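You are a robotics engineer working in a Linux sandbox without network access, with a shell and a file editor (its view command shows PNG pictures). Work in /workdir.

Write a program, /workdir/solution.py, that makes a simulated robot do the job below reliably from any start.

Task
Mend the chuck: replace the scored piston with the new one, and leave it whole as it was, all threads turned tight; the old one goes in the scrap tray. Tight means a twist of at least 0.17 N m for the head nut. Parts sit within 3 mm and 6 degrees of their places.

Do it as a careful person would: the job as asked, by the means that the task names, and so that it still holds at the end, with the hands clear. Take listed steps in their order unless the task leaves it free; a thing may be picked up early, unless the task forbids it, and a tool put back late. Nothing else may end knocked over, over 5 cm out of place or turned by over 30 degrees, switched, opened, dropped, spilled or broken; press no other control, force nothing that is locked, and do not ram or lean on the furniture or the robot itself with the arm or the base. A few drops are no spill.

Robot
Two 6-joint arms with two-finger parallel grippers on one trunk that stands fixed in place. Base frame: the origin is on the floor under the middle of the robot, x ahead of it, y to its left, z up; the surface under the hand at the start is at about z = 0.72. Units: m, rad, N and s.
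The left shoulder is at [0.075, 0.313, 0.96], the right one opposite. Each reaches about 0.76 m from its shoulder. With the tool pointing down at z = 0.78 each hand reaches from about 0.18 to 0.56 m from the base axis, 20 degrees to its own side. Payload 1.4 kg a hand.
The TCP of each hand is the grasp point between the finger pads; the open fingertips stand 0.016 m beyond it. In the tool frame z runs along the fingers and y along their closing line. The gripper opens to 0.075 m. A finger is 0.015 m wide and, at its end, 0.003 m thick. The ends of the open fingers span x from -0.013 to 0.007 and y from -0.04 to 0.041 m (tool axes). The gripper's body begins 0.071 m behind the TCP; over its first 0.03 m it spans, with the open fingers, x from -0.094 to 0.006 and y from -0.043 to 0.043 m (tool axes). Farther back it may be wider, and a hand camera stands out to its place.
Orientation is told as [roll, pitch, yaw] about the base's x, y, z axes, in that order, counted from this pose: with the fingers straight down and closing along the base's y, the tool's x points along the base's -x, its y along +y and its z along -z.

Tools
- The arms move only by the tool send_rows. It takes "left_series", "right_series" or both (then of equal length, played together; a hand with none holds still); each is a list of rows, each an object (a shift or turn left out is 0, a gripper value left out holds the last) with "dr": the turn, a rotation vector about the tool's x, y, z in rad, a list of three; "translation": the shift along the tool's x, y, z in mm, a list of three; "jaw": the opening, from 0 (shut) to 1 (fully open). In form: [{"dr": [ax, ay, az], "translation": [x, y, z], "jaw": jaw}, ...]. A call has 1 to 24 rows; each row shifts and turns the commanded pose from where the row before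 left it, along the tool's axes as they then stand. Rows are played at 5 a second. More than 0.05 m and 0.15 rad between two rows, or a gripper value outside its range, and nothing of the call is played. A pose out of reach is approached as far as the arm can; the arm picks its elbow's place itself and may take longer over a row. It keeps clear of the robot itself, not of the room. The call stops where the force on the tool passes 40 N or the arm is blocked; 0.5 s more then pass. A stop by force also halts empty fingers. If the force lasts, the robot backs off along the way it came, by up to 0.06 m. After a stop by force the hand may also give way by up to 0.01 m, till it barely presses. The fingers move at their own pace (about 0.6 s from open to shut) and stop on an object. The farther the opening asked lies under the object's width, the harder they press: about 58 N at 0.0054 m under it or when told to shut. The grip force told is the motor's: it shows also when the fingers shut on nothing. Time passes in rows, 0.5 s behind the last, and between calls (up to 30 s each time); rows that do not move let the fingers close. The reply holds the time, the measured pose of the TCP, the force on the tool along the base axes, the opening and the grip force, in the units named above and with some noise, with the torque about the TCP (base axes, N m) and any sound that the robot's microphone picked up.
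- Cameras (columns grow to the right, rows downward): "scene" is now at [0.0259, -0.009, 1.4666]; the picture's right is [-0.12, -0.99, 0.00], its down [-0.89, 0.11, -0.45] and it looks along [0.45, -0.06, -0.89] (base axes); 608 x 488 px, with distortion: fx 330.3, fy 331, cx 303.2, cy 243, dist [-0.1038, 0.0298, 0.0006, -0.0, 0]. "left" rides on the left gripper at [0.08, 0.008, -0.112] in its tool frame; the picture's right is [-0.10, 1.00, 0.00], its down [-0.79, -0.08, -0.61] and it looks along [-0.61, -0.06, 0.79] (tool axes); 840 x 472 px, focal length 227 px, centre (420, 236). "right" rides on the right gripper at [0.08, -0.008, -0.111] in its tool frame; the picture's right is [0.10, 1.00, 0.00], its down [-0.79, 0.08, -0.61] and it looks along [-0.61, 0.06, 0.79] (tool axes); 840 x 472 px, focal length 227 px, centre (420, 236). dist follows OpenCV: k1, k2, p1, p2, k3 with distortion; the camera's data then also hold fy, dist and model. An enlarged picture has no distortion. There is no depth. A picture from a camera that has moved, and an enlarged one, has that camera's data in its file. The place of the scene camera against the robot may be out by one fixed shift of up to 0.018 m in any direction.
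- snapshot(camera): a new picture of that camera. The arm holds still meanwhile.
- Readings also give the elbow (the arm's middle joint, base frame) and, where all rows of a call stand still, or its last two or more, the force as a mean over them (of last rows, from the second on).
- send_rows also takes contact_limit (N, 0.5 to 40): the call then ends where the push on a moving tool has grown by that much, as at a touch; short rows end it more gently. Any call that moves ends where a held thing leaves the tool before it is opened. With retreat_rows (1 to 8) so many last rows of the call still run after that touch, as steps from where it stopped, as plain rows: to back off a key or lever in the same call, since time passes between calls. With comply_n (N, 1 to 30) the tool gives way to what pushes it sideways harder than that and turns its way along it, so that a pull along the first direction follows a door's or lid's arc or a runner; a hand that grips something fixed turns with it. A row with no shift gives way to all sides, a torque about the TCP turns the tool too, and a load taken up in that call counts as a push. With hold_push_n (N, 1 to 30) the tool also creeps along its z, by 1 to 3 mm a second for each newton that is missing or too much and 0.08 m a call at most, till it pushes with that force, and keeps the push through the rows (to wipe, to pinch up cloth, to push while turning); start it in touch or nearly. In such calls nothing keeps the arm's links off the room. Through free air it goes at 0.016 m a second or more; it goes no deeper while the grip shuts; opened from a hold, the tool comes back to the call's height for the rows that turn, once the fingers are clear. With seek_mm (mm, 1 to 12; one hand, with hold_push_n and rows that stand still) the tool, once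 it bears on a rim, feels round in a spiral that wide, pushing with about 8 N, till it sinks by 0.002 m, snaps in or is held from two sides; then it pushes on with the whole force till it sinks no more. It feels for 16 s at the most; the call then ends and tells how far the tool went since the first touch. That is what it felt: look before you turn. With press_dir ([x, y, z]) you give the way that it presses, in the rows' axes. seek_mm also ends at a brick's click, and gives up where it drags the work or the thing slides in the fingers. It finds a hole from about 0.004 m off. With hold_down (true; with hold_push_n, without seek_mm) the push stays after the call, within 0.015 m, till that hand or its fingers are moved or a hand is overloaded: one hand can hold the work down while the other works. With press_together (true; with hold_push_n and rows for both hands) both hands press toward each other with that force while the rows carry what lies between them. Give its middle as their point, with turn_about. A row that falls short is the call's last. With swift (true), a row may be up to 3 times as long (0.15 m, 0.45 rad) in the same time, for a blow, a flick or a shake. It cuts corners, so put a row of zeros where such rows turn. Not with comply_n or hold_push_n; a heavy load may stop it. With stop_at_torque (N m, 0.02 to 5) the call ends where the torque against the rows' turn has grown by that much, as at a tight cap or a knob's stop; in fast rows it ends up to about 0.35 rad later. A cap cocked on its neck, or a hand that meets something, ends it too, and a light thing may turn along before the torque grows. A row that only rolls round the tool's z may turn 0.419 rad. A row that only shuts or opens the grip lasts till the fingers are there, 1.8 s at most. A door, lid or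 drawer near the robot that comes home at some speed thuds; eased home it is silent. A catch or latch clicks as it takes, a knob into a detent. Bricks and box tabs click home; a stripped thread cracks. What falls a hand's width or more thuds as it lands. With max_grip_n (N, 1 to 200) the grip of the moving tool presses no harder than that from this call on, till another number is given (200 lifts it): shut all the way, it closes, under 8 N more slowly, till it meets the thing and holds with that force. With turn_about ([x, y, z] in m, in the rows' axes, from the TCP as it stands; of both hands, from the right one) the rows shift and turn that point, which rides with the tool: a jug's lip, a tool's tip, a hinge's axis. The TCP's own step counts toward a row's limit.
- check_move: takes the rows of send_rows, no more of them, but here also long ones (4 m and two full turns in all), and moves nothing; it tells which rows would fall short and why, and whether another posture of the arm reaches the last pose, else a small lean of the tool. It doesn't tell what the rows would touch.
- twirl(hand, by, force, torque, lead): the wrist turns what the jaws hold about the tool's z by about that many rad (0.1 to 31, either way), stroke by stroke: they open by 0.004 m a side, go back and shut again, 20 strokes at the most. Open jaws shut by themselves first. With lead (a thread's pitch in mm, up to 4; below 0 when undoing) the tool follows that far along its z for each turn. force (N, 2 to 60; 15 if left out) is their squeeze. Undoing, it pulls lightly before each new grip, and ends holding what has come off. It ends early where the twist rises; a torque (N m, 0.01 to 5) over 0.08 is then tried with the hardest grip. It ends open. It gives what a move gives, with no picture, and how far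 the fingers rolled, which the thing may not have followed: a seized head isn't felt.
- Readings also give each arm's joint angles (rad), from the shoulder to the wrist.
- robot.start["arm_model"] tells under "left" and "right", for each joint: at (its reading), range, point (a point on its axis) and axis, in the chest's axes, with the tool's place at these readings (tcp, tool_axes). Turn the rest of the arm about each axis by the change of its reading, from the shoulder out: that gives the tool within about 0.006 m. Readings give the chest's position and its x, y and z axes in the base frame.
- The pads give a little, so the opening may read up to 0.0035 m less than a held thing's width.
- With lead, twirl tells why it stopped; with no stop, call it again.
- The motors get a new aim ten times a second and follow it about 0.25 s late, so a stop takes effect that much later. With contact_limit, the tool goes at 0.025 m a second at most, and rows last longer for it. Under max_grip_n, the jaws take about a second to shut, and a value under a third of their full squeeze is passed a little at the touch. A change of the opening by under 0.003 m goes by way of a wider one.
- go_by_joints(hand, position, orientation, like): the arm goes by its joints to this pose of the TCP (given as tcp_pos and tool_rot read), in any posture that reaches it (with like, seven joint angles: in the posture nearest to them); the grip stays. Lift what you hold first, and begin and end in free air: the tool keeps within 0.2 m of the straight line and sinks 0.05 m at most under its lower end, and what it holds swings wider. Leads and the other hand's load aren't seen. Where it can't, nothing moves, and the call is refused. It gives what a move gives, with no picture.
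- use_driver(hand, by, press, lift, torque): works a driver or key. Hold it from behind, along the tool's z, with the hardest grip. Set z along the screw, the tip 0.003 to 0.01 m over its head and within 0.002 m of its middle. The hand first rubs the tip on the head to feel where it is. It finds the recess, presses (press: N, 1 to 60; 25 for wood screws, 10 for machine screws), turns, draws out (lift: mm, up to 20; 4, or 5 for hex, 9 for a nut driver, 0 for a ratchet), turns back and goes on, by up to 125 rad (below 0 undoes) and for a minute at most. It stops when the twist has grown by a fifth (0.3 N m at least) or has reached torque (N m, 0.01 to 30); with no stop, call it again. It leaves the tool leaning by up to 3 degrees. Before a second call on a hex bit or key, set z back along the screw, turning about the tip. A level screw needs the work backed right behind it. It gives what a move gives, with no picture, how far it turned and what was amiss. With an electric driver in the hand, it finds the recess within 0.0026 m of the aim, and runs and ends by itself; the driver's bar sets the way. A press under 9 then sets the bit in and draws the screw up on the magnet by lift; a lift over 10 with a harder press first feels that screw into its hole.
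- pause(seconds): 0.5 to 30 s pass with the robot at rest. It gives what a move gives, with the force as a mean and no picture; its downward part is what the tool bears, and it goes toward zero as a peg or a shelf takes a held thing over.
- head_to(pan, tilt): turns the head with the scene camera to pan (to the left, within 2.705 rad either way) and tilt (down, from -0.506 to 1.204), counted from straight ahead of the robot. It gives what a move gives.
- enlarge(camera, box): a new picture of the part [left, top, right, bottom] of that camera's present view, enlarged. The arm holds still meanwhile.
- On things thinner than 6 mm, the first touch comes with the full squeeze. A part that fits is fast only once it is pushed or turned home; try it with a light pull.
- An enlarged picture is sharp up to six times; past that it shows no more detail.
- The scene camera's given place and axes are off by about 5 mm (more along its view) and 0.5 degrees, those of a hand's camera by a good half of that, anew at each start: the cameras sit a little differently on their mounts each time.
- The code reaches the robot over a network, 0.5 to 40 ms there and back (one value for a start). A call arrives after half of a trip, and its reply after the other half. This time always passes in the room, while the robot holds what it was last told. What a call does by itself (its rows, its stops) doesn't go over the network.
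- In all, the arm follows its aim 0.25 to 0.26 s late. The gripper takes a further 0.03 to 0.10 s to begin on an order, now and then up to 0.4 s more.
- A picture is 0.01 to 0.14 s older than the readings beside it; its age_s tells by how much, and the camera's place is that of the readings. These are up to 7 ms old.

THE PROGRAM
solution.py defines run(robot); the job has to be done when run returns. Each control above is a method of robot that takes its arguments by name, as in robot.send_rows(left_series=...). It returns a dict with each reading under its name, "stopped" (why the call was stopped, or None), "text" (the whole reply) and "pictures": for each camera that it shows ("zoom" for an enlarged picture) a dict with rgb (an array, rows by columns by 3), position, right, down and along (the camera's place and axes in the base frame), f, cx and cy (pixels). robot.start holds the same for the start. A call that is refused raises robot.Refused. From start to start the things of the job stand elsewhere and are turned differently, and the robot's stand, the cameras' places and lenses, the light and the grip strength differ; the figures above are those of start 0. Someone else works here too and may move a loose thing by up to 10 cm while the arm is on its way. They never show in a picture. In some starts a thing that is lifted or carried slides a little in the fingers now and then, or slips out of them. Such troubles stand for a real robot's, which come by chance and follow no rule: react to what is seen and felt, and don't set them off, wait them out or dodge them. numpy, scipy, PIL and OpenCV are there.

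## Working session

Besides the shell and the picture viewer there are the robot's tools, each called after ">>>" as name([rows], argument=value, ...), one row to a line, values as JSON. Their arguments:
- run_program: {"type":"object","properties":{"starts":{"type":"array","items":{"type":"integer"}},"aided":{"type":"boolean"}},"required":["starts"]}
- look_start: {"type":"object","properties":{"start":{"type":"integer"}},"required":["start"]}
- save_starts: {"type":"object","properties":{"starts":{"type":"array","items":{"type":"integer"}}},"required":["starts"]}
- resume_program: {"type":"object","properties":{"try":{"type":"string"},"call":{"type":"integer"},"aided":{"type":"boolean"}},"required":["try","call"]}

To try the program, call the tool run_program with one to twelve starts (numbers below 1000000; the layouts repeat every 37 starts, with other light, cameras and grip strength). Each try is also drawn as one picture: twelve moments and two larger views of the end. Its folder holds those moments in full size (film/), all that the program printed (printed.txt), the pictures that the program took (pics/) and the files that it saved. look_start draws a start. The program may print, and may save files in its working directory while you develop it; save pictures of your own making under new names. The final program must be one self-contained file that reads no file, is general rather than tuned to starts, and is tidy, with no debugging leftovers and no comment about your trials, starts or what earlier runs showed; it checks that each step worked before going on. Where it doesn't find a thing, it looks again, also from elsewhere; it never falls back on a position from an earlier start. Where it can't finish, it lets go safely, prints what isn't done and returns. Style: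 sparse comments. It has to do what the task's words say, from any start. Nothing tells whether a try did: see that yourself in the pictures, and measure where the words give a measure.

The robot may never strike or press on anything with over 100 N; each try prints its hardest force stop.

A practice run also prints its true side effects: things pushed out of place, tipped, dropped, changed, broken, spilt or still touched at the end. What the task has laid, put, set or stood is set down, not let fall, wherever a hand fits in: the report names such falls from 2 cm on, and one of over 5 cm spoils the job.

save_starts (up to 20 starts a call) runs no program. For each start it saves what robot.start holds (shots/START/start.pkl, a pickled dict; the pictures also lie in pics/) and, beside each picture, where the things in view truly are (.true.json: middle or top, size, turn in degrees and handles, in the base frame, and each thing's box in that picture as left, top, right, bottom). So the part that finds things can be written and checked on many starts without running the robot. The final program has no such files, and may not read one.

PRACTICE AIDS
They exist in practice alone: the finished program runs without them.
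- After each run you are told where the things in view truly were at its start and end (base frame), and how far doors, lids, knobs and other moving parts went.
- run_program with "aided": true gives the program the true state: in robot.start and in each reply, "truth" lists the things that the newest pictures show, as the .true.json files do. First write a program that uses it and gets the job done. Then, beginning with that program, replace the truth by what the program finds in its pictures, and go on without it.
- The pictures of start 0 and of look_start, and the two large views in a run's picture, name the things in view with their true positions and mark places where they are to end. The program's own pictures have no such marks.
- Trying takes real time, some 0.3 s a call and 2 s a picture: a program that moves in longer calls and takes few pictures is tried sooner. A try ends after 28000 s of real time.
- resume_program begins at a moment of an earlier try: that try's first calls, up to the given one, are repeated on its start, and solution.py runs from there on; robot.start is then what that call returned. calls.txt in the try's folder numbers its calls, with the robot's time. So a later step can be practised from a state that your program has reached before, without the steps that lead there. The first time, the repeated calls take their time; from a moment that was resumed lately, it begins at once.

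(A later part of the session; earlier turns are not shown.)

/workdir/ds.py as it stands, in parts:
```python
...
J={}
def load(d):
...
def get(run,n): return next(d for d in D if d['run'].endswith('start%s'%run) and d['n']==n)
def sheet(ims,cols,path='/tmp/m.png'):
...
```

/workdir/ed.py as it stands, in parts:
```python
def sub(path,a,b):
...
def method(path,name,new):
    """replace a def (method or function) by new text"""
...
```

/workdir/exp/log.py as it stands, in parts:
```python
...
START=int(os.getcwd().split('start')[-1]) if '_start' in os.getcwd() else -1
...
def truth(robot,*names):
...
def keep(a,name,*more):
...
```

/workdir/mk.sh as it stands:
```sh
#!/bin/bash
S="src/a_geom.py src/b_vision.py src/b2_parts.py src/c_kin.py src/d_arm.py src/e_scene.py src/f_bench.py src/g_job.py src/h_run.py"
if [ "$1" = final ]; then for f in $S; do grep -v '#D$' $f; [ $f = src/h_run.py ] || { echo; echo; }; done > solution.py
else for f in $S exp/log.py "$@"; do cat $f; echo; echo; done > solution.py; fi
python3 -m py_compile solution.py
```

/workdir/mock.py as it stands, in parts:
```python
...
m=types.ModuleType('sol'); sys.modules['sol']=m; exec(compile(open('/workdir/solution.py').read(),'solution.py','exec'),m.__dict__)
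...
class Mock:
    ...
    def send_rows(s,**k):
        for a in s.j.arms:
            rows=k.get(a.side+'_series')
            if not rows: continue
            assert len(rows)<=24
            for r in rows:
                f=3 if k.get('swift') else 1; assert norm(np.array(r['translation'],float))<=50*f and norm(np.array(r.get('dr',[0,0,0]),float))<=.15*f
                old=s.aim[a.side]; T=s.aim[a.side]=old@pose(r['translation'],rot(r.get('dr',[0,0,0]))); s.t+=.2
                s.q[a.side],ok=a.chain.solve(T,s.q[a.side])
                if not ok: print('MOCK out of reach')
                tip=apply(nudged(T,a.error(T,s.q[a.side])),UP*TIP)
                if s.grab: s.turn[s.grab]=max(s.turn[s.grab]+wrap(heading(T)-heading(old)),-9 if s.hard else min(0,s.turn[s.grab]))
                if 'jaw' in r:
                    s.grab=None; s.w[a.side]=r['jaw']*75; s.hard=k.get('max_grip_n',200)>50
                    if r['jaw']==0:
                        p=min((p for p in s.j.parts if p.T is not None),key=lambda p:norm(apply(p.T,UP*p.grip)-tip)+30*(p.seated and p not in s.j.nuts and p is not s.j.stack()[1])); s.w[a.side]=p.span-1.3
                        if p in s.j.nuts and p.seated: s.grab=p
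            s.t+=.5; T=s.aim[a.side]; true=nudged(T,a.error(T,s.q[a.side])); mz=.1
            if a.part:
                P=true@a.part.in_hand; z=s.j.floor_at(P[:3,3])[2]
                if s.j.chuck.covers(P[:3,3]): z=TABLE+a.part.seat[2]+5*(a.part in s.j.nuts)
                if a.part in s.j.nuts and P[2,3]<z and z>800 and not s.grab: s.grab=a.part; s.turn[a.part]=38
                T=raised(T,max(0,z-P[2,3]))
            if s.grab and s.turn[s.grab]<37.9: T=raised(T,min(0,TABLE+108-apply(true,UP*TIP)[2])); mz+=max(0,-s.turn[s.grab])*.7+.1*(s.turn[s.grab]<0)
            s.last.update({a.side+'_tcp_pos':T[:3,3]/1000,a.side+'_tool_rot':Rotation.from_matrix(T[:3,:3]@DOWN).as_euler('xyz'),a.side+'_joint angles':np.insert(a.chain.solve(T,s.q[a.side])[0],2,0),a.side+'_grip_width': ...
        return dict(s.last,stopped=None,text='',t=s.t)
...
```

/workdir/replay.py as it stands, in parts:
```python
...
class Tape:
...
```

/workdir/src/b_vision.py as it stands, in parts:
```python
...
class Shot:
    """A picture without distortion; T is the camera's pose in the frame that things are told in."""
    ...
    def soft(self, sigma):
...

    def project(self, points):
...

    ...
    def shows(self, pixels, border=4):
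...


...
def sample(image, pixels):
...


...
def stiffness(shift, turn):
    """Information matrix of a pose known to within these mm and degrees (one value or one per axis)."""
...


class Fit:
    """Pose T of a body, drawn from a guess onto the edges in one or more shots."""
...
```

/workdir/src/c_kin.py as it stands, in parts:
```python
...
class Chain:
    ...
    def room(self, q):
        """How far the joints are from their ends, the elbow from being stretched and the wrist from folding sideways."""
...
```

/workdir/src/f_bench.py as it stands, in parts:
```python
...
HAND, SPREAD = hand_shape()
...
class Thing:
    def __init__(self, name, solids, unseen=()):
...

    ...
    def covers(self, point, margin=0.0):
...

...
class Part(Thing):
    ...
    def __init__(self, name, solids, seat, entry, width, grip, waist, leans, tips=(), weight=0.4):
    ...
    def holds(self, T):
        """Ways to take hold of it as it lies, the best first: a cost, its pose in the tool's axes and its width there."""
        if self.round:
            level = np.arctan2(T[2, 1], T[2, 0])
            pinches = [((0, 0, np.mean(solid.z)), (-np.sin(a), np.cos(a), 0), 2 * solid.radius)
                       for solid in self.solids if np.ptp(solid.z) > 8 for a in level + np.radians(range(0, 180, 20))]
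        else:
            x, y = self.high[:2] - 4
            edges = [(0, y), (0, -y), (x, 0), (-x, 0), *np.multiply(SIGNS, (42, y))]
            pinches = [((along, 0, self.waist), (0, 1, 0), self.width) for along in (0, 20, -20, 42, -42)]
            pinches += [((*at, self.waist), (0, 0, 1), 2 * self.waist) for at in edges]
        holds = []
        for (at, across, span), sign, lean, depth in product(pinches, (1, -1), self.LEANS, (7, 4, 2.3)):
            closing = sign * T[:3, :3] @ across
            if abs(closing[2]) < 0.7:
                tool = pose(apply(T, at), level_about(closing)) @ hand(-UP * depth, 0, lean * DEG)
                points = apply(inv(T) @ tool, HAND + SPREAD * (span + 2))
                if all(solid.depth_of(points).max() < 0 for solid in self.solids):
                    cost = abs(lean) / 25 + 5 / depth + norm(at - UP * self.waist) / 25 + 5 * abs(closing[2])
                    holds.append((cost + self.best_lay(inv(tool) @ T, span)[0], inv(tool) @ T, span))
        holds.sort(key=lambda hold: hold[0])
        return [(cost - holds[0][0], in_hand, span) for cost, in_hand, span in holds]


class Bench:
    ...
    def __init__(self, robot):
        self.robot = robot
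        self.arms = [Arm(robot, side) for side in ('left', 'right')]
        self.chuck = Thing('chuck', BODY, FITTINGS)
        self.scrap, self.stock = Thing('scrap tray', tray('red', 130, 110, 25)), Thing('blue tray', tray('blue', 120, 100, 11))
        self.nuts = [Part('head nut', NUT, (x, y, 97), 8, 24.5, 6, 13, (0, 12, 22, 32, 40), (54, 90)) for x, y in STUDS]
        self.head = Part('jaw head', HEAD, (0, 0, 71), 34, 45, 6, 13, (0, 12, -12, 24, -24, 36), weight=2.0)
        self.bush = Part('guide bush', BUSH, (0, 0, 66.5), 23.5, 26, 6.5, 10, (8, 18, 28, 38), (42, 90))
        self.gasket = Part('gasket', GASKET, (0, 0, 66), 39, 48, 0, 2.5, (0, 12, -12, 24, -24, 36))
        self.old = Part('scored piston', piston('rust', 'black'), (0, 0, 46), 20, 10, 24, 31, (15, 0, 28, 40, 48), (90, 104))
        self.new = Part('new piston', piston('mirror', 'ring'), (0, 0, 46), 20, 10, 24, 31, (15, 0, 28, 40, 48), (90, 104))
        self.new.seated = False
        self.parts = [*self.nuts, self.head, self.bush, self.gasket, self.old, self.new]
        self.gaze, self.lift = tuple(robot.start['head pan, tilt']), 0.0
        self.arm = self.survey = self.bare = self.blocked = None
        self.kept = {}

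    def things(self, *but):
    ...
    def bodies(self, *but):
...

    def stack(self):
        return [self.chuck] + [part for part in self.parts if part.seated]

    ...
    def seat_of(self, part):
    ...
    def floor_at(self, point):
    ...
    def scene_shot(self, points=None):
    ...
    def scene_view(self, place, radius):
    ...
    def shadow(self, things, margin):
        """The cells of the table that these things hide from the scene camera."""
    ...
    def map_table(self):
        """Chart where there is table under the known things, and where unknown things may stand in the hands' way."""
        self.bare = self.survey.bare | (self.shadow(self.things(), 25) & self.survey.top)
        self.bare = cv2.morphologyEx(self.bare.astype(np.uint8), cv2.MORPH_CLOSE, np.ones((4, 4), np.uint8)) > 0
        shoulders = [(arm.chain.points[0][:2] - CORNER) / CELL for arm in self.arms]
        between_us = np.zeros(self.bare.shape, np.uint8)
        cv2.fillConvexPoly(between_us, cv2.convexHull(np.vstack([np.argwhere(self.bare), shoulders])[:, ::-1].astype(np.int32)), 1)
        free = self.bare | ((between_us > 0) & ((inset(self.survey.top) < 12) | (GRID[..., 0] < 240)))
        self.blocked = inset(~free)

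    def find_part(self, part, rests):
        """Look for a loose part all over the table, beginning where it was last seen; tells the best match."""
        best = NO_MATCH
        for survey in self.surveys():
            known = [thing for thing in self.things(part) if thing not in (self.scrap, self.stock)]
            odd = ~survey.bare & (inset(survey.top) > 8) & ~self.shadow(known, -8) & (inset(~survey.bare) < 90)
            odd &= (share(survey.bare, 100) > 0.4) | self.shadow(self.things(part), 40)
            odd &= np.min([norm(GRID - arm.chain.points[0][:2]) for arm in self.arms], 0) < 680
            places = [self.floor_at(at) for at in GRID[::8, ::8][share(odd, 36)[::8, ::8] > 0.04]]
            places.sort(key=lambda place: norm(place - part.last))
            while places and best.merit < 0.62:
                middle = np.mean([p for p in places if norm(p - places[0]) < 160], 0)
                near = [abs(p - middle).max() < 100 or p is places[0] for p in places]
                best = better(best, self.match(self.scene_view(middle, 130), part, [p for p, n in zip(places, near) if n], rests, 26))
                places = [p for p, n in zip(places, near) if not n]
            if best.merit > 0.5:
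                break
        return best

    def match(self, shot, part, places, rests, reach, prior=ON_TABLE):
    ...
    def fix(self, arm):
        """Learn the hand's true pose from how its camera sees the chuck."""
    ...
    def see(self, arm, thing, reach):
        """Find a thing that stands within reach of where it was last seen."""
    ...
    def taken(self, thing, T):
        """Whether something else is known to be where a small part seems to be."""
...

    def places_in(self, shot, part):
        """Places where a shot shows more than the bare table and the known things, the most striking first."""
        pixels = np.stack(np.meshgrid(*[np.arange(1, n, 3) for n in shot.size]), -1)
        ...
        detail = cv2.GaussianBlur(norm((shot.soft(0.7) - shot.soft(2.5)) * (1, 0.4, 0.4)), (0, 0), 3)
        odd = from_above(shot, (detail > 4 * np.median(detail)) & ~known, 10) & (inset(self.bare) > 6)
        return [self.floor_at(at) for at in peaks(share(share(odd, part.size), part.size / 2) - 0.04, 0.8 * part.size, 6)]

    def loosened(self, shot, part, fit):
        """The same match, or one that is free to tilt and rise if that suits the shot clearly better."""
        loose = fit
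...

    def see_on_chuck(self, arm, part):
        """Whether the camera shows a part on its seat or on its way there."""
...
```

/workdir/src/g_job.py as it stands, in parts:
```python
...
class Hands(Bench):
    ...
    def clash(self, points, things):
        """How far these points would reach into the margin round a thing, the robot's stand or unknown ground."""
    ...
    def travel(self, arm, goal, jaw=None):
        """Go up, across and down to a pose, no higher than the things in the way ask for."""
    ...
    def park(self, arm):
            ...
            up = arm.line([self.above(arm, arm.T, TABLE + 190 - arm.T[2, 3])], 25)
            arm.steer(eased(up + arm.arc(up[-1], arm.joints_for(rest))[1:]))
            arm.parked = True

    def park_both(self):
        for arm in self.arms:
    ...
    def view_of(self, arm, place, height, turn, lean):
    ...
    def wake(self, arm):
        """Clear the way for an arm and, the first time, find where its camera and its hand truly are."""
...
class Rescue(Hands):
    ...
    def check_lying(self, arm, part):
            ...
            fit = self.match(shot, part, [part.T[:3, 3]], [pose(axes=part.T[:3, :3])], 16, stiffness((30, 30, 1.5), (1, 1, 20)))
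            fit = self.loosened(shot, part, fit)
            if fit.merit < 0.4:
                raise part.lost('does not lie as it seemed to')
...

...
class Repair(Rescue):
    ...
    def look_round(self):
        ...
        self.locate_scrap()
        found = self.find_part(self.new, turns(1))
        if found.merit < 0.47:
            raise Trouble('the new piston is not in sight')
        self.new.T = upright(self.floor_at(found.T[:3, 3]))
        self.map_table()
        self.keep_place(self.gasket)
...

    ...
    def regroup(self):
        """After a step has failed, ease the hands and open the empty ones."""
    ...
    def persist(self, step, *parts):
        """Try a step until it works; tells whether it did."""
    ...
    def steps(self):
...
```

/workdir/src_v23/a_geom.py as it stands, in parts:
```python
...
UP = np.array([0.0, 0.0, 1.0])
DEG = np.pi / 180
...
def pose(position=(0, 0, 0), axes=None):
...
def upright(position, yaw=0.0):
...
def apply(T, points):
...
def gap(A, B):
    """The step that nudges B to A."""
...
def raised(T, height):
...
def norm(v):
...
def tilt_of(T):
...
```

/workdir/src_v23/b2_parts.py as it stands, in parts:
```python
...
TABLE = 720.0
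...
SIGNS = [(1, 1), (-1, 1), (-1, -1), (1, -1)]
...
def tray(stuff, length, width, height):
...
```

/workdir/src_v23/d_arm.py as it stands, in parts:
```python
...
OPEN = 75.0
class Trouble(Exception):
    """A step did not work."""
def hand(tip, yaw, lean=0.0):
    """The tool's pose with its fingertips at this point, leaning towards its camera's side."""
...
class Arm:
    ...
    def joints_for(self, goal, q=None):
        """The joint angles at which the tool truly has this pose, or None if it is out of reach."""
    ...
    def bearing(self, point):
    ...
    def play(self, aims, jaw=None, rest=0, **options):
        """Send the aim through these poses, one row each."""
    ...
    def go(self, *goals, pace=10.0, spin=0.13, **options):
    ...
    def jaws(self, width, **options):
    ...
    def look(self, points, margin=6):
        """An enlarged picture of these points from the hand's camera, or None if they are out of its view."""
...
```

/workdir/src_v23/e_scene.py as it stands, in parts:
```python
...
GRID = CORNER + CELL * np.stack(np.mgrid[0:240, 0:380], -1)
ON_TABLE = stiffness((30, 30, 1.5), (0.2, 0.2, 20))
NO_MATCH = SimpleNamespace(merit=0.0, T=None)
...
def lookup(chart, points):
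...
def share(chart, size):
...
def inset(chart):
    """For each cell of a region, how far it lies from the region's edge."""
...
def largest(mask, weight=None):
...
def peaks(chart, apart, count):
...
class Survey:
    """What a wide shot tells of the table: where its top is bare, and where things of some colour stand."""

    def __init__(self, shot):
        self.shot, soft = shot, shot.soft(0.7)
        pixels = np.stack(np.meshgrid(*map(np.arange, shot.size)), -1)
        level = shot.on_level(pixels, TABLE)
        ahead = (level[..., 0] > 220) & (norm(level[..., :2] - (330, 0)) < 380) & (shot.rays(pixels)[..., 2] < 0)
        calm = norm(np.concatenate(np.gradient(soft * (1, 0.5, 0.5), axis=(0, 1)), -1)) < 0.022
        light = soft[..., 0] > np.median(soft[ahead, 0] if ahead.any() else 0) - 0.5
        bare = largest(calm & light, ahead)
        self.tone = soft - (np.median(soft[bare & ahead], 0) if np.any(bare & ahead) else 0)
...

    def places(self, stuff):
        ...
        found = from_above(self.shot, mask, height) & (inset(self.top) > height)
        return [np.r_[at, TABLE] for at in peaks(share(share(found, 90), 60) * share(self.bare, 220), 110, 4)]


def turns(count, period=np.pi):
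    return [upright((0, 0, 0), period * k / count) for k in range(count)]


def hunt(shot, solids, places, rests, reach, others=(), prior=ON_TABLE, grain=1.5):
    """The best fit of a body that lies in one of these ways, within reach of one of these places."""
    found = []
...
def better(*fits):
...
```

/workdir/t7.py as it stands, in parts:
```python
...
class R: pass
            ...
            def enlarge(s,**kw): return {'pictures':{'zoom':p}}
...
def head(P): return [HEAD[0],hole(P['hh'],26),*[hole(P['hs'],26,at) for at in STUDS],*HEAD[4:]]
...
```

View /tmp/m.png

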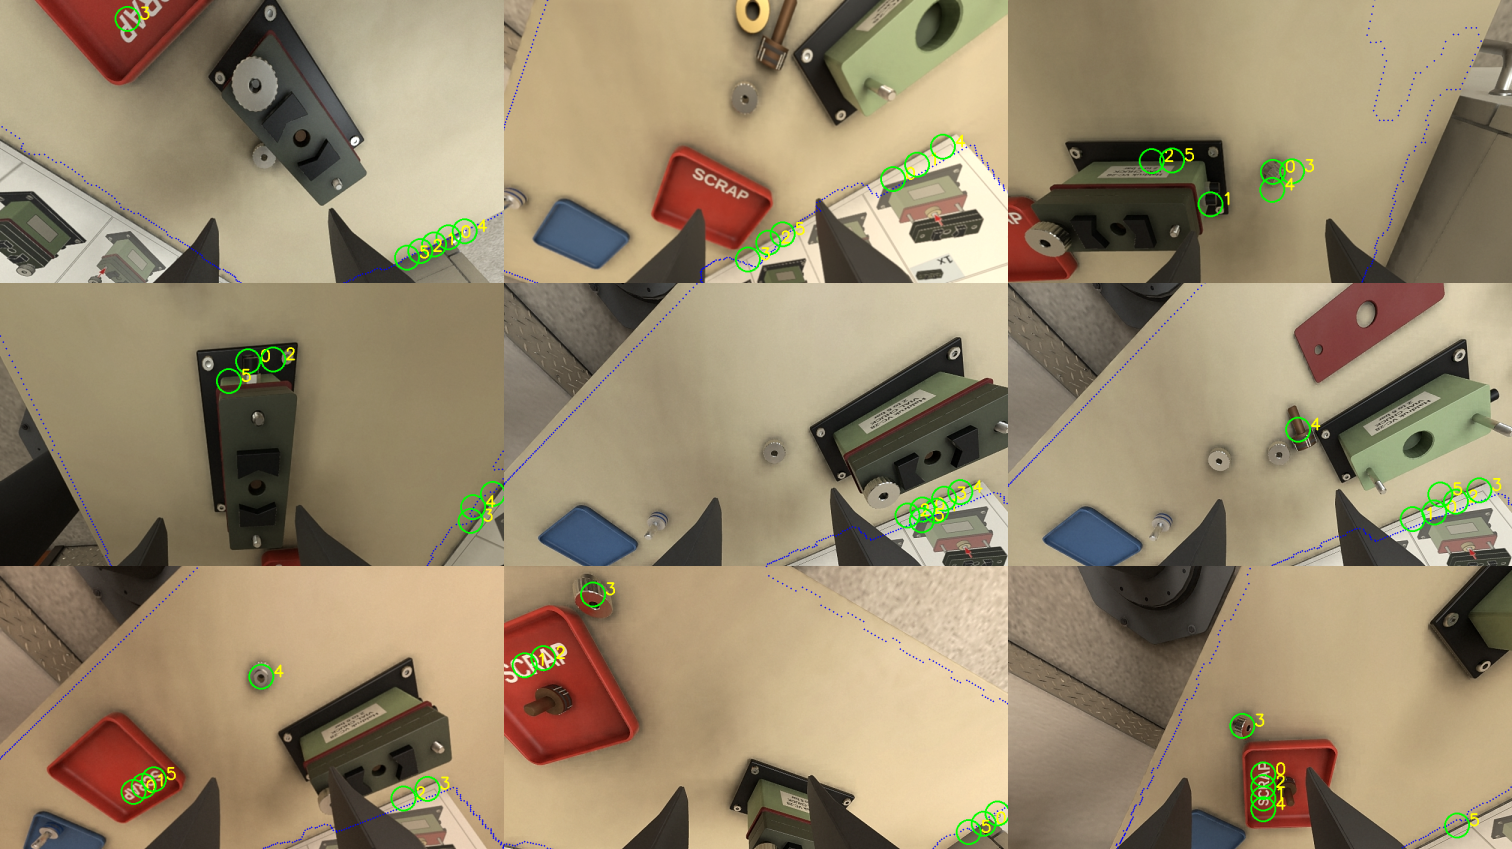

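```bash
cd /workdir && cat > t40.py <<'E'
from ds import *
ims=[]
for r in ('023_start5','023_start88','023_start18','023_start22','023_start36','023_start4','021_start88','021_start96','021_start101'):
    t=Tape(r); W=[l for l in t.tape if l[1]=='enlarge' and l[2]['camera']=='scene' and l[2]['box'][:2]==[0,0] and l[2]['box'][2]>600 and l[2]['box'][3]>480]
    S=[]
    for l in W: t.n=l[0]-1; S.append(m.Shot(t.enlarge()['pictures']['zoom'])); S[-1].n=l[0]
    same=[s for s in S[1:] if s.n>60 and norm(gap(s.T,S[0].T)[3:])<.05]
    print(r,[(s.n,(gap(s.T,S[0].T)/U).round(2)[3:]) for s in same][:4])
    for s in same[:1]+same[2:3]:
        G=np.dstack([GRID,np.full(GRID.shape[:2],TABLE+10)])
        now,then=(sample(x.tone,x.project(G)) for x in (s,S[0]))
        now-=cv2.GaussianBlur(np.clip(now-then,-.2,.2),(0,0),10)
        k=np.ones((2,2)); e=norm((now-np.clip(now,cv2.erode(then,np.ones((3,3))),cv2.dilate(then,np.ones((3,3)))))*(1,.5,.5))
        im=np.clip(sample(s.smooth,s.project(G)),0,255).astype(np.uint8); im[e>.05]=(0,0,255); im[e>.1]=(255,0,255)
        ims.append(cv2.resize(im[::-1,::-1][40:200,50:330],None,fx=1.8,fy=1.8))
sheet(ims[:9],3)
E
python3 t40.py
```

```text
023_start5 [(248, array([ 0., -0.,  0.])), (405, array([ 0.  , -0.01,  0.02])), (454, array([ 0.  , -0.  ,  0.02])), (507, array([ 0.  , -0.  ,  0.02]))]
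023_start88 [(557, array([0., 0., 0.])), (608, array([ 0.  ,  0.  , -0.05])), (662, array([-0.  ,  0.06,  0.03])), (718, array([-0.  ,  0.05, -0.02]))]
023_start18 [(246, array([0., 0., 0.])), (299, array([ 0.  ,  0.  , -0.02]))]
023_start22 [(239, array([0., 0., 0.])), (333, array([-0., -0.,  0.]))]
023_start36 [(174, array([0., 0., 0.]))]
023_start4 [(303, array([-0.,  0.,  0.]))]
021_start88 [(208, array([0., 0., 0.])), (247, array([ 0.01, -0.09, -0.12])), (286, array([ 0.01, -0.09,  0.01])), (324, array([ 0.  , -0.05, -0.01]))]
021_start96 [(201, array([0., 0., 0.])), (236, array([-0.  ,  0.03,  0.05])), (273, array([ 0.  , -0.05, -0.04])), (400, array([ 0.  , -0.03,  0.12]))]
021_start101 [(378, array([-0.  , -0.  ,  0.01]))]
```

View /tmp/m.png

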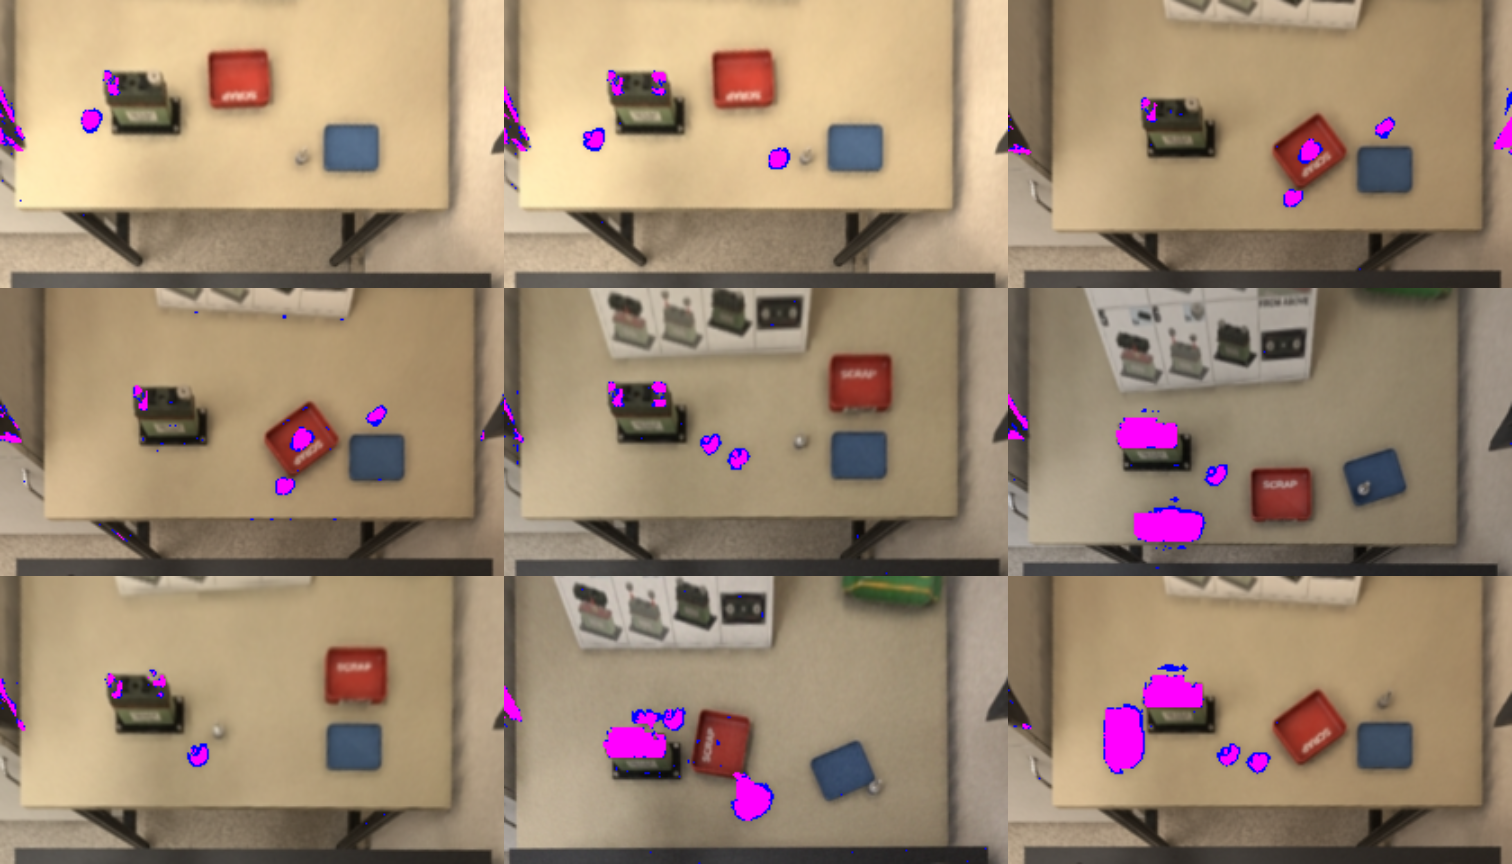

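```bash
cd /workdir && python3 - <<'E'
exec(open('ed.py').read())
method('e_scene.py','from_above','''
def grid_pixels(shot, height):
    return shot.project(np.dstack([GRID, np.full(GRID.shape[:2], TABLE + height)]))


def from_above(shot, mask, height=0.0):
    pixels = grid_pixels(shot, height)
    return (sample(mask.astype(np.float32), pixels) > 0.5) & shot.shows(pixels, 1)
''')
sub('e_scene.py',"""    def __init__(self, shot):
        self.shot, soft = shot, shot.soft(0.7)
""","""    def __init__(self, shot, gaze):
        self.shot, self.gaze, soft = shot, gaze, shot.soft(0.7)
""")
sub('e_scene.py',"        calm = norm(","        self.calm = norm(")
sub('e_scene.py',"largest(calm & light","largest(self.calm & light")
sub('e_scene.py',"""share(self.bare, 220), 110, 4)]
""","""share(self.bare, 220), 110, 4)]

    def news(self, earlier):
        \"\"\"The cells at which something shows that an earlier survey did not.\"\"\"
        now, then = (sample(survey.shot.tone, grid_pixels(survey.shot, 10)) for survey in (self, earlier))
        now -= cv2.GaussianBlur(np.clip(now - then, -0.2, 0.2), (0, 0), 10)
        change = now - np.clip(now, cv2.erode(then, None), cv2.dilate(then, None))
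        return (norm(change * (1, 0.5, 0.5)) > 0.1) & ~from_above(self.shot, self.calm, 10)
""")
method('f_bench.py','surveys','''
    def survey_at(self, gaze):
        if gaze != self.gaze:
            self.robot.head_to(pan=gaze[0], tilt=gaze[1])
            self.gaze = gaze
        self.survey = Survey(self.scene_shot(), gaze)
        return self.survey

    def surveys(self):
        """Wide views of the table, the head turning to another side for each."""
        pan, tilt = self.robot.start['head pan, tilt']
        return map(self.survey_at, ((pan, tilt), (pan - 0.45, 1.0), (pan + 0.45, 1.0)))
''')
sub('f_bench.py',"self.arm = self.survey = self.bare = self.blocked = None","self.arm = self.survey = self.at_first = self.bare = self.blocked = None")
sub('f_bench.py',"        self.blocked = inset(~free)\n","        self.blocked, self.at_first = inset(~free), self.survey\n")
sub('f_bench.py',"""    def stack(self):""","""    def all_but_trays(self):
        return self.things(self.scrap, self.stock)

    def stack(self):""")
method('f_bench.py','find_part','''
    def find_standing(self, part):
        """Look all over the table for a part that stands by itself."""
        best = NO_MATCH
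        for survey in self.surveys():
            odd = ~survey.bare & (inset(survey.top) > 8) & ~self.shadow(self.all_but_trays(), -8) & (inset(~survey.bare) < 90)
            odd &= (share(survey.bare, 100) > 0.4) | self.shadow(self.things(), 40)
            odd &= np.min([norm(GRID - arm.chain.points[0][:2]) for arm in self.arms], 0) < 680
            places = sorted((self.floor_at(at) for at in GRID[::8, ::8][share(odd, 36)[::8, ::8] > 0.04]), key=norm)
            while places and best.merit < 0.62:
                middle = np.mean([p for p in places if norm(p - places[0]) < 160], 0)
                near = [abs(p - middle).max() < 100 or p is places[0] for p in places]
                best = better(best, self.match(self.scene_view(middle, 130), part, [p for p, n in zip(places, near) if n], turns(1), 26))
                places = [p for p, n in zip(places, near) if not n]
            if best.merit > 0.5:
                break
        if best.merit < 0.47:
            raise Trouble(f'the {part.name} is not in sight')
        part.T = upright(self.floor_at(best.T[:3, 3]))

    def whereabouts(self, part):
        """Places for a lost part: those at which the scene camera shows something new, and those that it cannot see."""
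        news = self.survey_at(self.at_first.gaze).news(self.at_first)
        hidden, table = self.shadow(self.all_but_trays(), 6), inset(~self.bare) < 25
        shown = peaks(share(share(news & table & ~hidden, part.size), part.size / 2) - 0.04, 1.4 * part.size, 4)
        behind = [self.floor_at(at) for at in GRID[::7, ::7][(hidden & table)[::7, ::7]] if not self.chuck.covers(at, -10)]
        on_top = apply(self.chuck.T, [(x, 0, 97 if self.head.seated else 68) for x in (-42, -14, 14, 42)])
        unseen = sorted([self.floor_at(part.last), *behind, *on_top], key=lambda place: norm(place - part.last))
        return [self.floor_at(at) for at in shown], unseen
''')
method('f_bench.py','places_in','')
method('f_bench.py','loosened','''
    def loosened(self, shots, part, T):
        """A match that is free to tilt and rise from this pose."""
        for slack in (3, 3, 1.5):
            T = Fit(shots, part.solids, T, stiffness(8, 8), self.bodies(part), slack=slack).T
        return T

    def weigh(self, shots, part, T, doubt=0.0):
        """How well a pose suits all these shots, each of which may be a little out."""
        fits = [Fit([shot], part.solids, T, stiffness(1, 0.1), self.bodies(part), slack=2) for shot in shots]
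        merit = sum(fit.score * fit.count for fit in fits) / (sum(fit.count for fit in fits) + 10 * len(shots))
        print('  weigh %.2f %s tilt %.0f' % (merit - doubt, apply(T, part.middle), tilt_of(T) / DEG), ['%.2f %d' % (fit.score, fit.count) for fit in fits])  #D
        return NO_MATCH if self.taken(part, T) else SimpleNamespace(T=T, merit=merit - doubt)

    def verdict(self, shots, part, matches):
        """The one of these matches that suits all shots best; loosened only where that is clearly better."""
        poses = [match.T for match in matches if match.merit]
        return better(NO_MATCH, *[self.weigh(shots, part, T) for T in poses],
                      *[self.weigh(shots, part, self.loosened(shots, part, T), 0.05) for T in poses])
''')
method('g_job.py','search','''
    def face(self, arm, place, turn, lean):
        self.wake(arm)
        self.travel(arm, self.view_of(arm, place, 145, turn, lean), jaw=OPEN)
        self.fix(arm)

    def inspect(self, part, places):
        """The best match of a part at one of these places, seen close up from three sides."""
        middle, shots = np.mean(places, 0), []
        arm = min(self.arms, key=lambda arm: norm(arm.chain.points[0] - middle) + 120 * (arm is not self.arm))
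        for turn in (-75, 75, 0):
            self.face(arm, middle, turn, 22)
            shots.append(arm.look([place + (0.8 * part.size + 24) * np.r_[sign, up] for place in places for sign in SIGNS for up in (0, 0.8)]))
        shots = [shot for shot in shots if shot]
        keep(self, 'i%d' % len(self.robot.log), part, places, [(s.rgb, s.f, s.centre, s.T, np.packbits(s.hidden)) for s in shots], self.robot.truth)  #D
        best = NO_MATCH
        for rests, prior in ((part.rests(), ON_TABLE), (part.rests(propped=True), stiffness(15, 8))):
            if best.merit < 0.5:
                best = better(best, self.verdict(shots, part, [self.match(shot, part, places, rests, 0.45 * part.size + 10, prior) for shot in shots]))
        print('INSPECT', len(self.robot.log), len(places), middle, '%.2f' % best.merit, 'cpu %.0f' % time.process_time())  #D
        return best

    def search(self, part):
        """Look for a part on its seat, where something new shows on the table, and behind the things there."""
        if self.chuck.covers(part.last, 40):
            self.face(self.arm, self.seat_of(part)[:3, 3], 0, 0)
            if self.see_on_chuck(self.arm, part):
                return
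        self.park_both()
        shown, unseen = self.whereabouts(part)
        best = better(NO_MATCH, *[self.inspect(part, [place]) for place in shown])
        while unseen and best.merit < 0.5:
            near = [place for place in unseen if norm(place - unseen[0]) < 70]
            unseen = [place for place in unseen if norm(place - unseen[0]) >= 70]
            best = better(best, self.inspect(part, near if part.round else [np.mean(near, 0)]))
        if best.merit < 0.42:
            raise Trouble(f'the {part.name} is not in sight')
        part.T = best.T
''')
sub('g_job.py',"            fit = self.loosened(shot, part, fit)\n            if fit.merit < 0.4:","            fit = self.verdict([shot], part, [fit])\n            if fit.merit < 0.35:")
sub('g_job.py',"""        found = self.find_part(self.new, turns(1))
        if found.merit < 0.47:
            raise Trouble('the new piston is not in sight')
        self.new.T = upright(self.floor_at(found.T[:3, 3]))
""","""        self.find_standing(self.new)
""")
sub('f_bench.py',"""                       for solid in self.solids if np.ptp(solid.z) > 8 for a""","""                       for solid in self.solids if np.ptp(solid.z) > 8.6 for a""")
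E
grep -n "find_part\|places_in\|loosened" src/*.py
```

```text
src/f_bench.py:333:    def loosened(self, shots, part, T):
src/f_bench.py:347:        """The one of these matches that suits all shots best; loosened only where that is clearly better."""
src/f_bench.py:350:                      *[self.weigh(shots, part, self.loosened(shots, part, T), 0.05) for T in poses])
```

```bash
cd /workdir && python3 - <<'E'
exec(open('ed.py').read())
sub('f_bench.py',"""            pinches = [((0, 0, np.mean(solid.z)), (-np.sin(a), np.cos(a), 0), 2 * solid.radius)
                       for solid in self.solids if np.ptp(solid.z) > 8.6 for a in""","""            barrels = [solid for solid in self.solids if solid.z[0] < self.waist < solid.z[1] or np.ptp(solid.z) > 12]
            pinches = [((0, 0, np.mean(solid.z)), (-np.sin(a), np.cos(a), 0), 2 * solid.radius)
                       for solid in barrels for a in""")
E
cat > exp/e13.py <<'E'
RNG=np.random.default_rng(START+11); SEEN=set()
def mishap(j,arm,path):
    p=arm.part
    if not p or p.astray or not p.round or p in SEEN: return
    SEEN.add(p)
    if p is j.nuts[1] and START%2 or p is j.old and not START%2: return
    for _ in range(300):
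        at=j.chuck.T[:3,3]+np.r_[RNG.uniform(-140,140,2),0] if arm is j.arm else np.r_[arm.T[:2,3]+RNG.uniform(-90,90,2),TABLE]
        goal=hand(at+UP*RNG.uniform(45,75),arm.bearing(at)+RNG.uniform(-1,1),RNG.choice([-30,45,55])*DEG)
        if lookup(inset(j.bare),at)>90 and arm.room(goal,raised(goal,40))>6*DEG and not j.clash(apply(goal,HAND+SPREAD*40),j.things(p)): break
    else: return
    j.travel(arm,goal); arm.part=None; arm.jaws(p.span+8)
    print('INJECT',len(j.robot.log),p.name,arm.T[:3,3]); arm.play([],rest=3); arm.go(raised(arm.T,25)); arm.part=p
    arm.jaws(0)
def exp(robot):
    j=Repair(robot)
    for k,(name,step,*parts) in enumerate(j.steps()[:8]):
        print('STEP', k, name, 'call', len(robot.log), 'cpu %.0f' % time.process_time()); k and keep(j, 's%d' % (k - 1))
        for attempt in range(4):
            try:
                if attempt: j.regroup()
                step(*parts); break
            except (Trouble,robot.Refused) as t: print(f'Trouble: {t}.'); print('TROUBLE', len(robot.log)); truth(robot, '')
        else:
            print('Not done:',name); j.persist(j.let_go)
E
./mk.sh exp/e13.py; cat > t41.py <<'E'
from ds import *
m.keep=lambda *a:None
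d=get('5',246); j,s,p=load(d); t=Tape('023_start5'); old=J['023_start5'][0]
j.arm=j.arms[0]; j.lift=old.lift
def shot(n): t.n=n-1; x=m.Shot(t.enlarge()['pictures']['zoom']); x.T=raised(x.T,j.lift); return x
j.at_first=m.Survey(shot(min(t.pics)),j.gaze); j.scene_shot=lambda:shot(248)
p.last=d['truth'][0]+(30,0,100); a,b=j.whereabouts(p); print(a,d['truth'],len(b))
j.face=lambda *a:None; j.park_both=lambda:None; j.see_on_chuck=lambda *a:False
S=iter([load(get('5',n))[1] for n in (226,232,246)]*10); j.arm.look=lambda pts:(np.array(pts).shape,next(S))[1]
j.search(p)
E
python3 t41.py
```

```text
[array([520., 352., 720.]), array([468., 516., 720.]), array([500., 500., 720.]), array([532., 516., 720.])] (array([524. , 356.9, 731. ]), 158.0, 56) 51
  match 0 head nut 1 38 0.67 116 [524.14 357.82 729.87] tilt 54 False cpu 2
  match 0 head nut 1 38 0.55 108 [523.22 350.6  731.64] tilt 54 False cpu 2
  match 0 head nut 1 38 0.57 40 [526.14 344.99 733.26] tilt 90 False cpu 3
  weigh 0.62 [524.14 357.82 729.87] tilt 54 ['0.72 116', '0.65 104', '0.78 32']
  weigh 0.45 [523.22 350.6  731.64] tilt 54 ['0.40 86', '0.60 108', '0.56 24']
  weigh 0.36 [526.14 344.99 733.26] tilt 90 ['0.34 100', '0.43 66', '0.66 28']
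  weigh 0.57 [524.25 357.79 729.61] tilt 54 ['0.72 115', '0.65 103', '0.74 30']
  weigh 0.43 [528.38 358.16 720.52] tilt 69 ['0.52 97', '0.56 111', '0.55 17']
  weigh 0.40 [526.35 351.52 720.96] tilt 94 ['0.51 96', '0.50 79', '0.61 29']
INSPECT 0 1 [520. 352. 720.] 0.62 cpu 4
  match 0 head nut 1 38 0.42 54 [462.41 535.42 731.54] tilt 90 False cpu 5
  match 0 head nut 1 38 None cpu 5
  match 0 head nut 1 38 None cpu 5
  weigh 0.32 [462.41 535.42 731.54] tilt 90 ['0.50 54', '0.00 0', '0.00 0']
  weigh 0.28 [463.88 541.1  723.7 ] tilt 88 ['0.52 54', '0.00 0', '0.00 0']
  match 0 head nut 1 74 0.42 55 [462.51 503.33 746.42] tilt 124 False cpu 6
  match 0 head nut 1 74 None cpu 6
  match 0 head nut 1 74 None cpu 7
  weigh 0.32 [462.51 503.33 746.42] tilt 124 ['0.50 55', '0.00 0', '0.00 0']
  weigh 0.27 [462.33 502.61 747.43] tilt 123 ['0.49 54', '0.00 0', '0.00 0']
INSPECT 0 1 [468. 516. 720.] 0.32 cpu 7
  match 0 head nut 1 38 0.33 52 [498.27 515.53 730.26] tilt 54 False cpu 8
  match 0 head nut 1 38 0.36 20 [501.49 524.   730.47] tilt 54 False cpu 8
  match 0 head nut 1 38 None cpu 8
  weigh 0.26 [498.27 515.53 730.26] tilt 54 ['0.39 52', '0.30 24', '0.00 0']
  weigh 0.19 [501.49 524.   730.47] tilt 54 ['0.18 54', '0.53 20', '0.00 0']
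  weigh 0.25 [504.78 529.74 708.4 ] tilt 56 ['0.41 52', '0.40 36', '0.00 0']
  weigh 0.07 [506.71 534.04 716.81] tilt 38 ['0.11 109', '0.18 83', '0.00 0']
  match 0 head nut 1 74 0.36 55 [497.17 496.95 756.39] tilt 125 False cpu 10
  match 0 head nut 1 74 0.25 22 [498.28 523.45 730.59] tilt 68 False cpu 10
  match 0 head nut 1 74 None cpu 11
  weigh 0.24 [497.17 496.95 756.39] tilt 125 ['0.43 54', '0.07 22', '0.00 0']
  weigh 0.14 [498.28 523.45 730.59] tilt 68 ['0.14 78', '0.38 20', '0.00 0']
  weigh 0.18 [496.35 495.4  758.77] tilt 125 ['0.43 54', '0.05 21', '0.00 0']
  weigh 0.10 [496.96 522.29 729.76] tilt 57 ['0.16 55', '0.40 16', '0.00 0']
INSPECT 0 1 [500. 500. 720.] 0.26 cpu 11
  match 0 head nut 1 38 0.33 55 [520.94 515.18 730.67] tilt 54 False cpu 12
  match 0 head nut 1 38 0.39 39 [511.95 509.69 730.66] tilt 54 False cpu 12
  match 0 head nut 1 38 None cpu 12
  weigh 0.31 [520.94 515.18 730.67] tilt 54 ['0.38 55', '0.43 40', '0.00 0']
  weigh 0.32 [511.95 509.69 730.66] tilt 54 ['0.37 53', '0.49 39', '0.00 0']
  weigh 0.26 [527.81 528.72 709.95] tilt 55 ['0.39 55', '0.43 39', '0.00 0']
  weigh 0.26 [520.92 528.8  710.17] tilt 54 ['0.39 53', '0.45 39', '0.00 0']
  match 0 head nut 1 74 0.38 53 [541.1  508.02 739.89] tilt 125 False cpu 14
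  match 0 head nut 1 74 0.34 41 [540.93 503.32 738.82] tilt 136 False cpu 14
  match 0 head nut 1 74 None cpu 15
  weigh 0.25 [541.1  508.02 739.89] tilt 125 ['0.45 53', '0.16 41', '0.00 0']
  weigh 0.22 [540.93 503.32 738.82] tilt 136 ['0.19 84', '0.43 41', '0.00 0']
  weigh 0.27 [554.29 528.11 709.68] tilt 125 ['0.41 53', '0.43 41', '0.00 0']
  weigh 0.26 [554.66 528.42 710.25] tilt 128 ['0.41 52', '0.40 42', '0.00 0']
INSPECT 0 1 [532. 516. 720.] 0.32 cpu 15
```

```bash
cd /workdir && python3 - <<'E'
exec(open('ed.py').read())
method('e_scene.py','places','''
    def cells(self, stuff, height):
        """Where something of this colour would stand, if it is that high."""
        light, red, yellow = np.moveaxis(self.tone, -1, 0)
        masks = {'black': (light < -0.5) & (abs(red) < 0.55) & (yellow > -0.8), 'red': red > 0.9, 'blue': (yellow < -0.8) & (red < -0.3)}
        return from_above(self.shot, masks[stuff], height)

    def places(self, stuff):
        """Likely places, the best first, of the dark chuck or of a red or blue tray."""
        height = {'black': 50, 'red': 15, 'blue': 6}[stuff]
        found = self.cells(stuff, height) & (inset(self.top) > height)
        return [np.r_[at, TABLE] for at in peaks(share(share(found, 90), 60) * share(self.bare, 220), 110, 4)]
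''')
sub('f_bench.py',"""        hidden, table = self.shadow(self.all_but_trays(), 6), inset(~self.bare) < 25
""","""        hands = self.at_first.cells('black', 10) & ~self.bare
        hidden, table = self.shadow(self.all_but_trays(), 6) | (share(hands, 60) > 0.06), inset(~self.bare) < 15
""")
sub('g_job.py',"arm.joints_for(rest))[1:]))\n","arm.joints_for(rest))[1:]))\n            if not arm.part:\n                arm.jaws(OPEN, max_grip_n=200)\n")
E
./mk.sh exp/e13.py; python3 t41.py | grep -v "weigh\|match"; python3 - <<'E'
s=open('/workdir/mock.py').read()
s=s.replace("+30*(p.seated and p not in s.j.nuts and p is not s.j.stack()[1]))","+30*(p.seated and p not in s.j.nuts and p is not s.j.stack()[1]))")
open('/workdir/mock.py','w').write(s)
E
./mk.sh exp/e10.py; for s in 3 8; do python3 mock.py 017_start$s 2>&1 | grep -v "travel\|spot\|undone\|T \[" | tail -22 | cut -c1-150; done
```

```text
[array([520., 352., 720.])] (array([524. , 356.9, 731. ]), 158.0, 56) 120
INSPECT 0 1 [520. 352. 720.] 0.62 cpu 4
STEP 8 fit the guide bush 356.4999999999918 11.492494594
BRING guide bush 0.34906585039886595 5.0 left
  lined up 210 [ 0.03 -0.02 25.66 -0.01 -0.02  0.  ]
STEP 9 fit the jaw head 379.5999999999909 12.070150438
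BRING jaw head 2.5808138610574285 6.418608848990763 left
  lined up 226 [ 0.5   0.18 36.72  0.06 -0.14  0.  ]
STEP 10 fit the head nut 404.39999999999 12.750552912
SWEEP [   0.  -128.3   99.7]
BRING head nut 0.6981317007977319 5.0 left
  lined up 241 [-0.15 -0.21  9.7  -0.06  0.05  0.  ]
   TRUTH [('head nut', [0.485, 0.273, 0.826], -90.0, 0), ('head nut', [0.485, 0.183, 0.826], -90.0, 0)]
SWEEP [   0.  -128.3   99.7]
  TWIST 301 0.1 [0.   0.12 0.15 0.17 0.2  0.22 0.25 0.27 0.3  0.32 0.34 0.37 0.39 0.42 0.44 0.47] -6.181042537748019e-14
STEP 11 fit the head nut 512.5999999999859 16.48826304
SWEEP [   0.   -116.44  111.56]
BRING head nut 0.6981317007977319 5.0 left
  lined up 312 [-0.   -0.1   9.96 -0.03  0.    0.  ]
   TRUTH [('head nut', [0.485, 0.273, 0.826], -90.0, 0), ('head nut', [0.485, 0.183, 0.826], -90.0, 0)]
SWEEP [   0.   -116.44  111.56]
  TWIST 372 0.1 [0.   0.12 0.15 0.17 0.2  0.22 0.25 0.27 0.3  0.32 0.34 0.37 0.39 0.42 0.44 0.47] -1.7299240613067498e-13
STEP 12 clear the hands 618.5000000000019 20.351350641
DONE 017_start3 622.9000000000027
STEP 8 fit the guide bush 509.49999999998573 17.034668113
BRING guide bush 1.0 6.0 left
  lined up 313 [ 0.19 -0.05 25.8  -0.02 -0.06  0.  ]
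STEP 9 fit the jaw head 535.099999999989 18.347297568
BRING jaw head 1.9618220821151766 6.914051184440745 left
  lined up 331 [ 0.46 -0.38 36.65 -0.11 -0.13  0.  ]
STEP 10 fit the head nut 560.6999999999928 19.075234048
SWEEP [ 32.   -96.36  47.64]
BRING head nut 0.0 5.0 left
  lined up 351 [-0.14  0.25  9.85  0.07  0.03  0.01]
   TRUTH [('head nut', [0.535, 0.173, 0.826], -90.0, 0), ('head nut', [0.535, 0.083, 0.826], -90.0, 0)]
SWEEP [ 32.   -96.36  47.64]
  TWIST 470 0.1 [0.   0.12 0.15 0.17 0.2  0.22 0.25 0.27 0.3  0.32 0.34 0.37 0.39 0.42 0.44 0.47] -1.4404352644765526e-13
STEP 11 fit the head nut 750.7000000000205 26.043014547
SWEEP [  12.   -110.92   81.08]
BRING head nut 0.6981317007977319 5.0 left
  lined up 485 [-0.1   0.09 10.01  0.03  0.02 -0.  ]
   TRUTH [('head nut', [0.535, 0.173, 0.826], -90.0, 0), ('head nut', [0.535, 0.083, 0.826], -90.0, 0)]
SWEEP [  12.   -110.92   81.08]
  TWIST 557 0.1 [0.   0.12 0.15 0.17 0.2  0.22 0.25 0.27 0.3  0.32 0.34 0.37 0.39 0.42 0.44 0.47] -3.415481187501475e-13
STEP 12 clear the hands 872.8000000000384 30.413735056
DONE 017_start8 877.8000000000393
```

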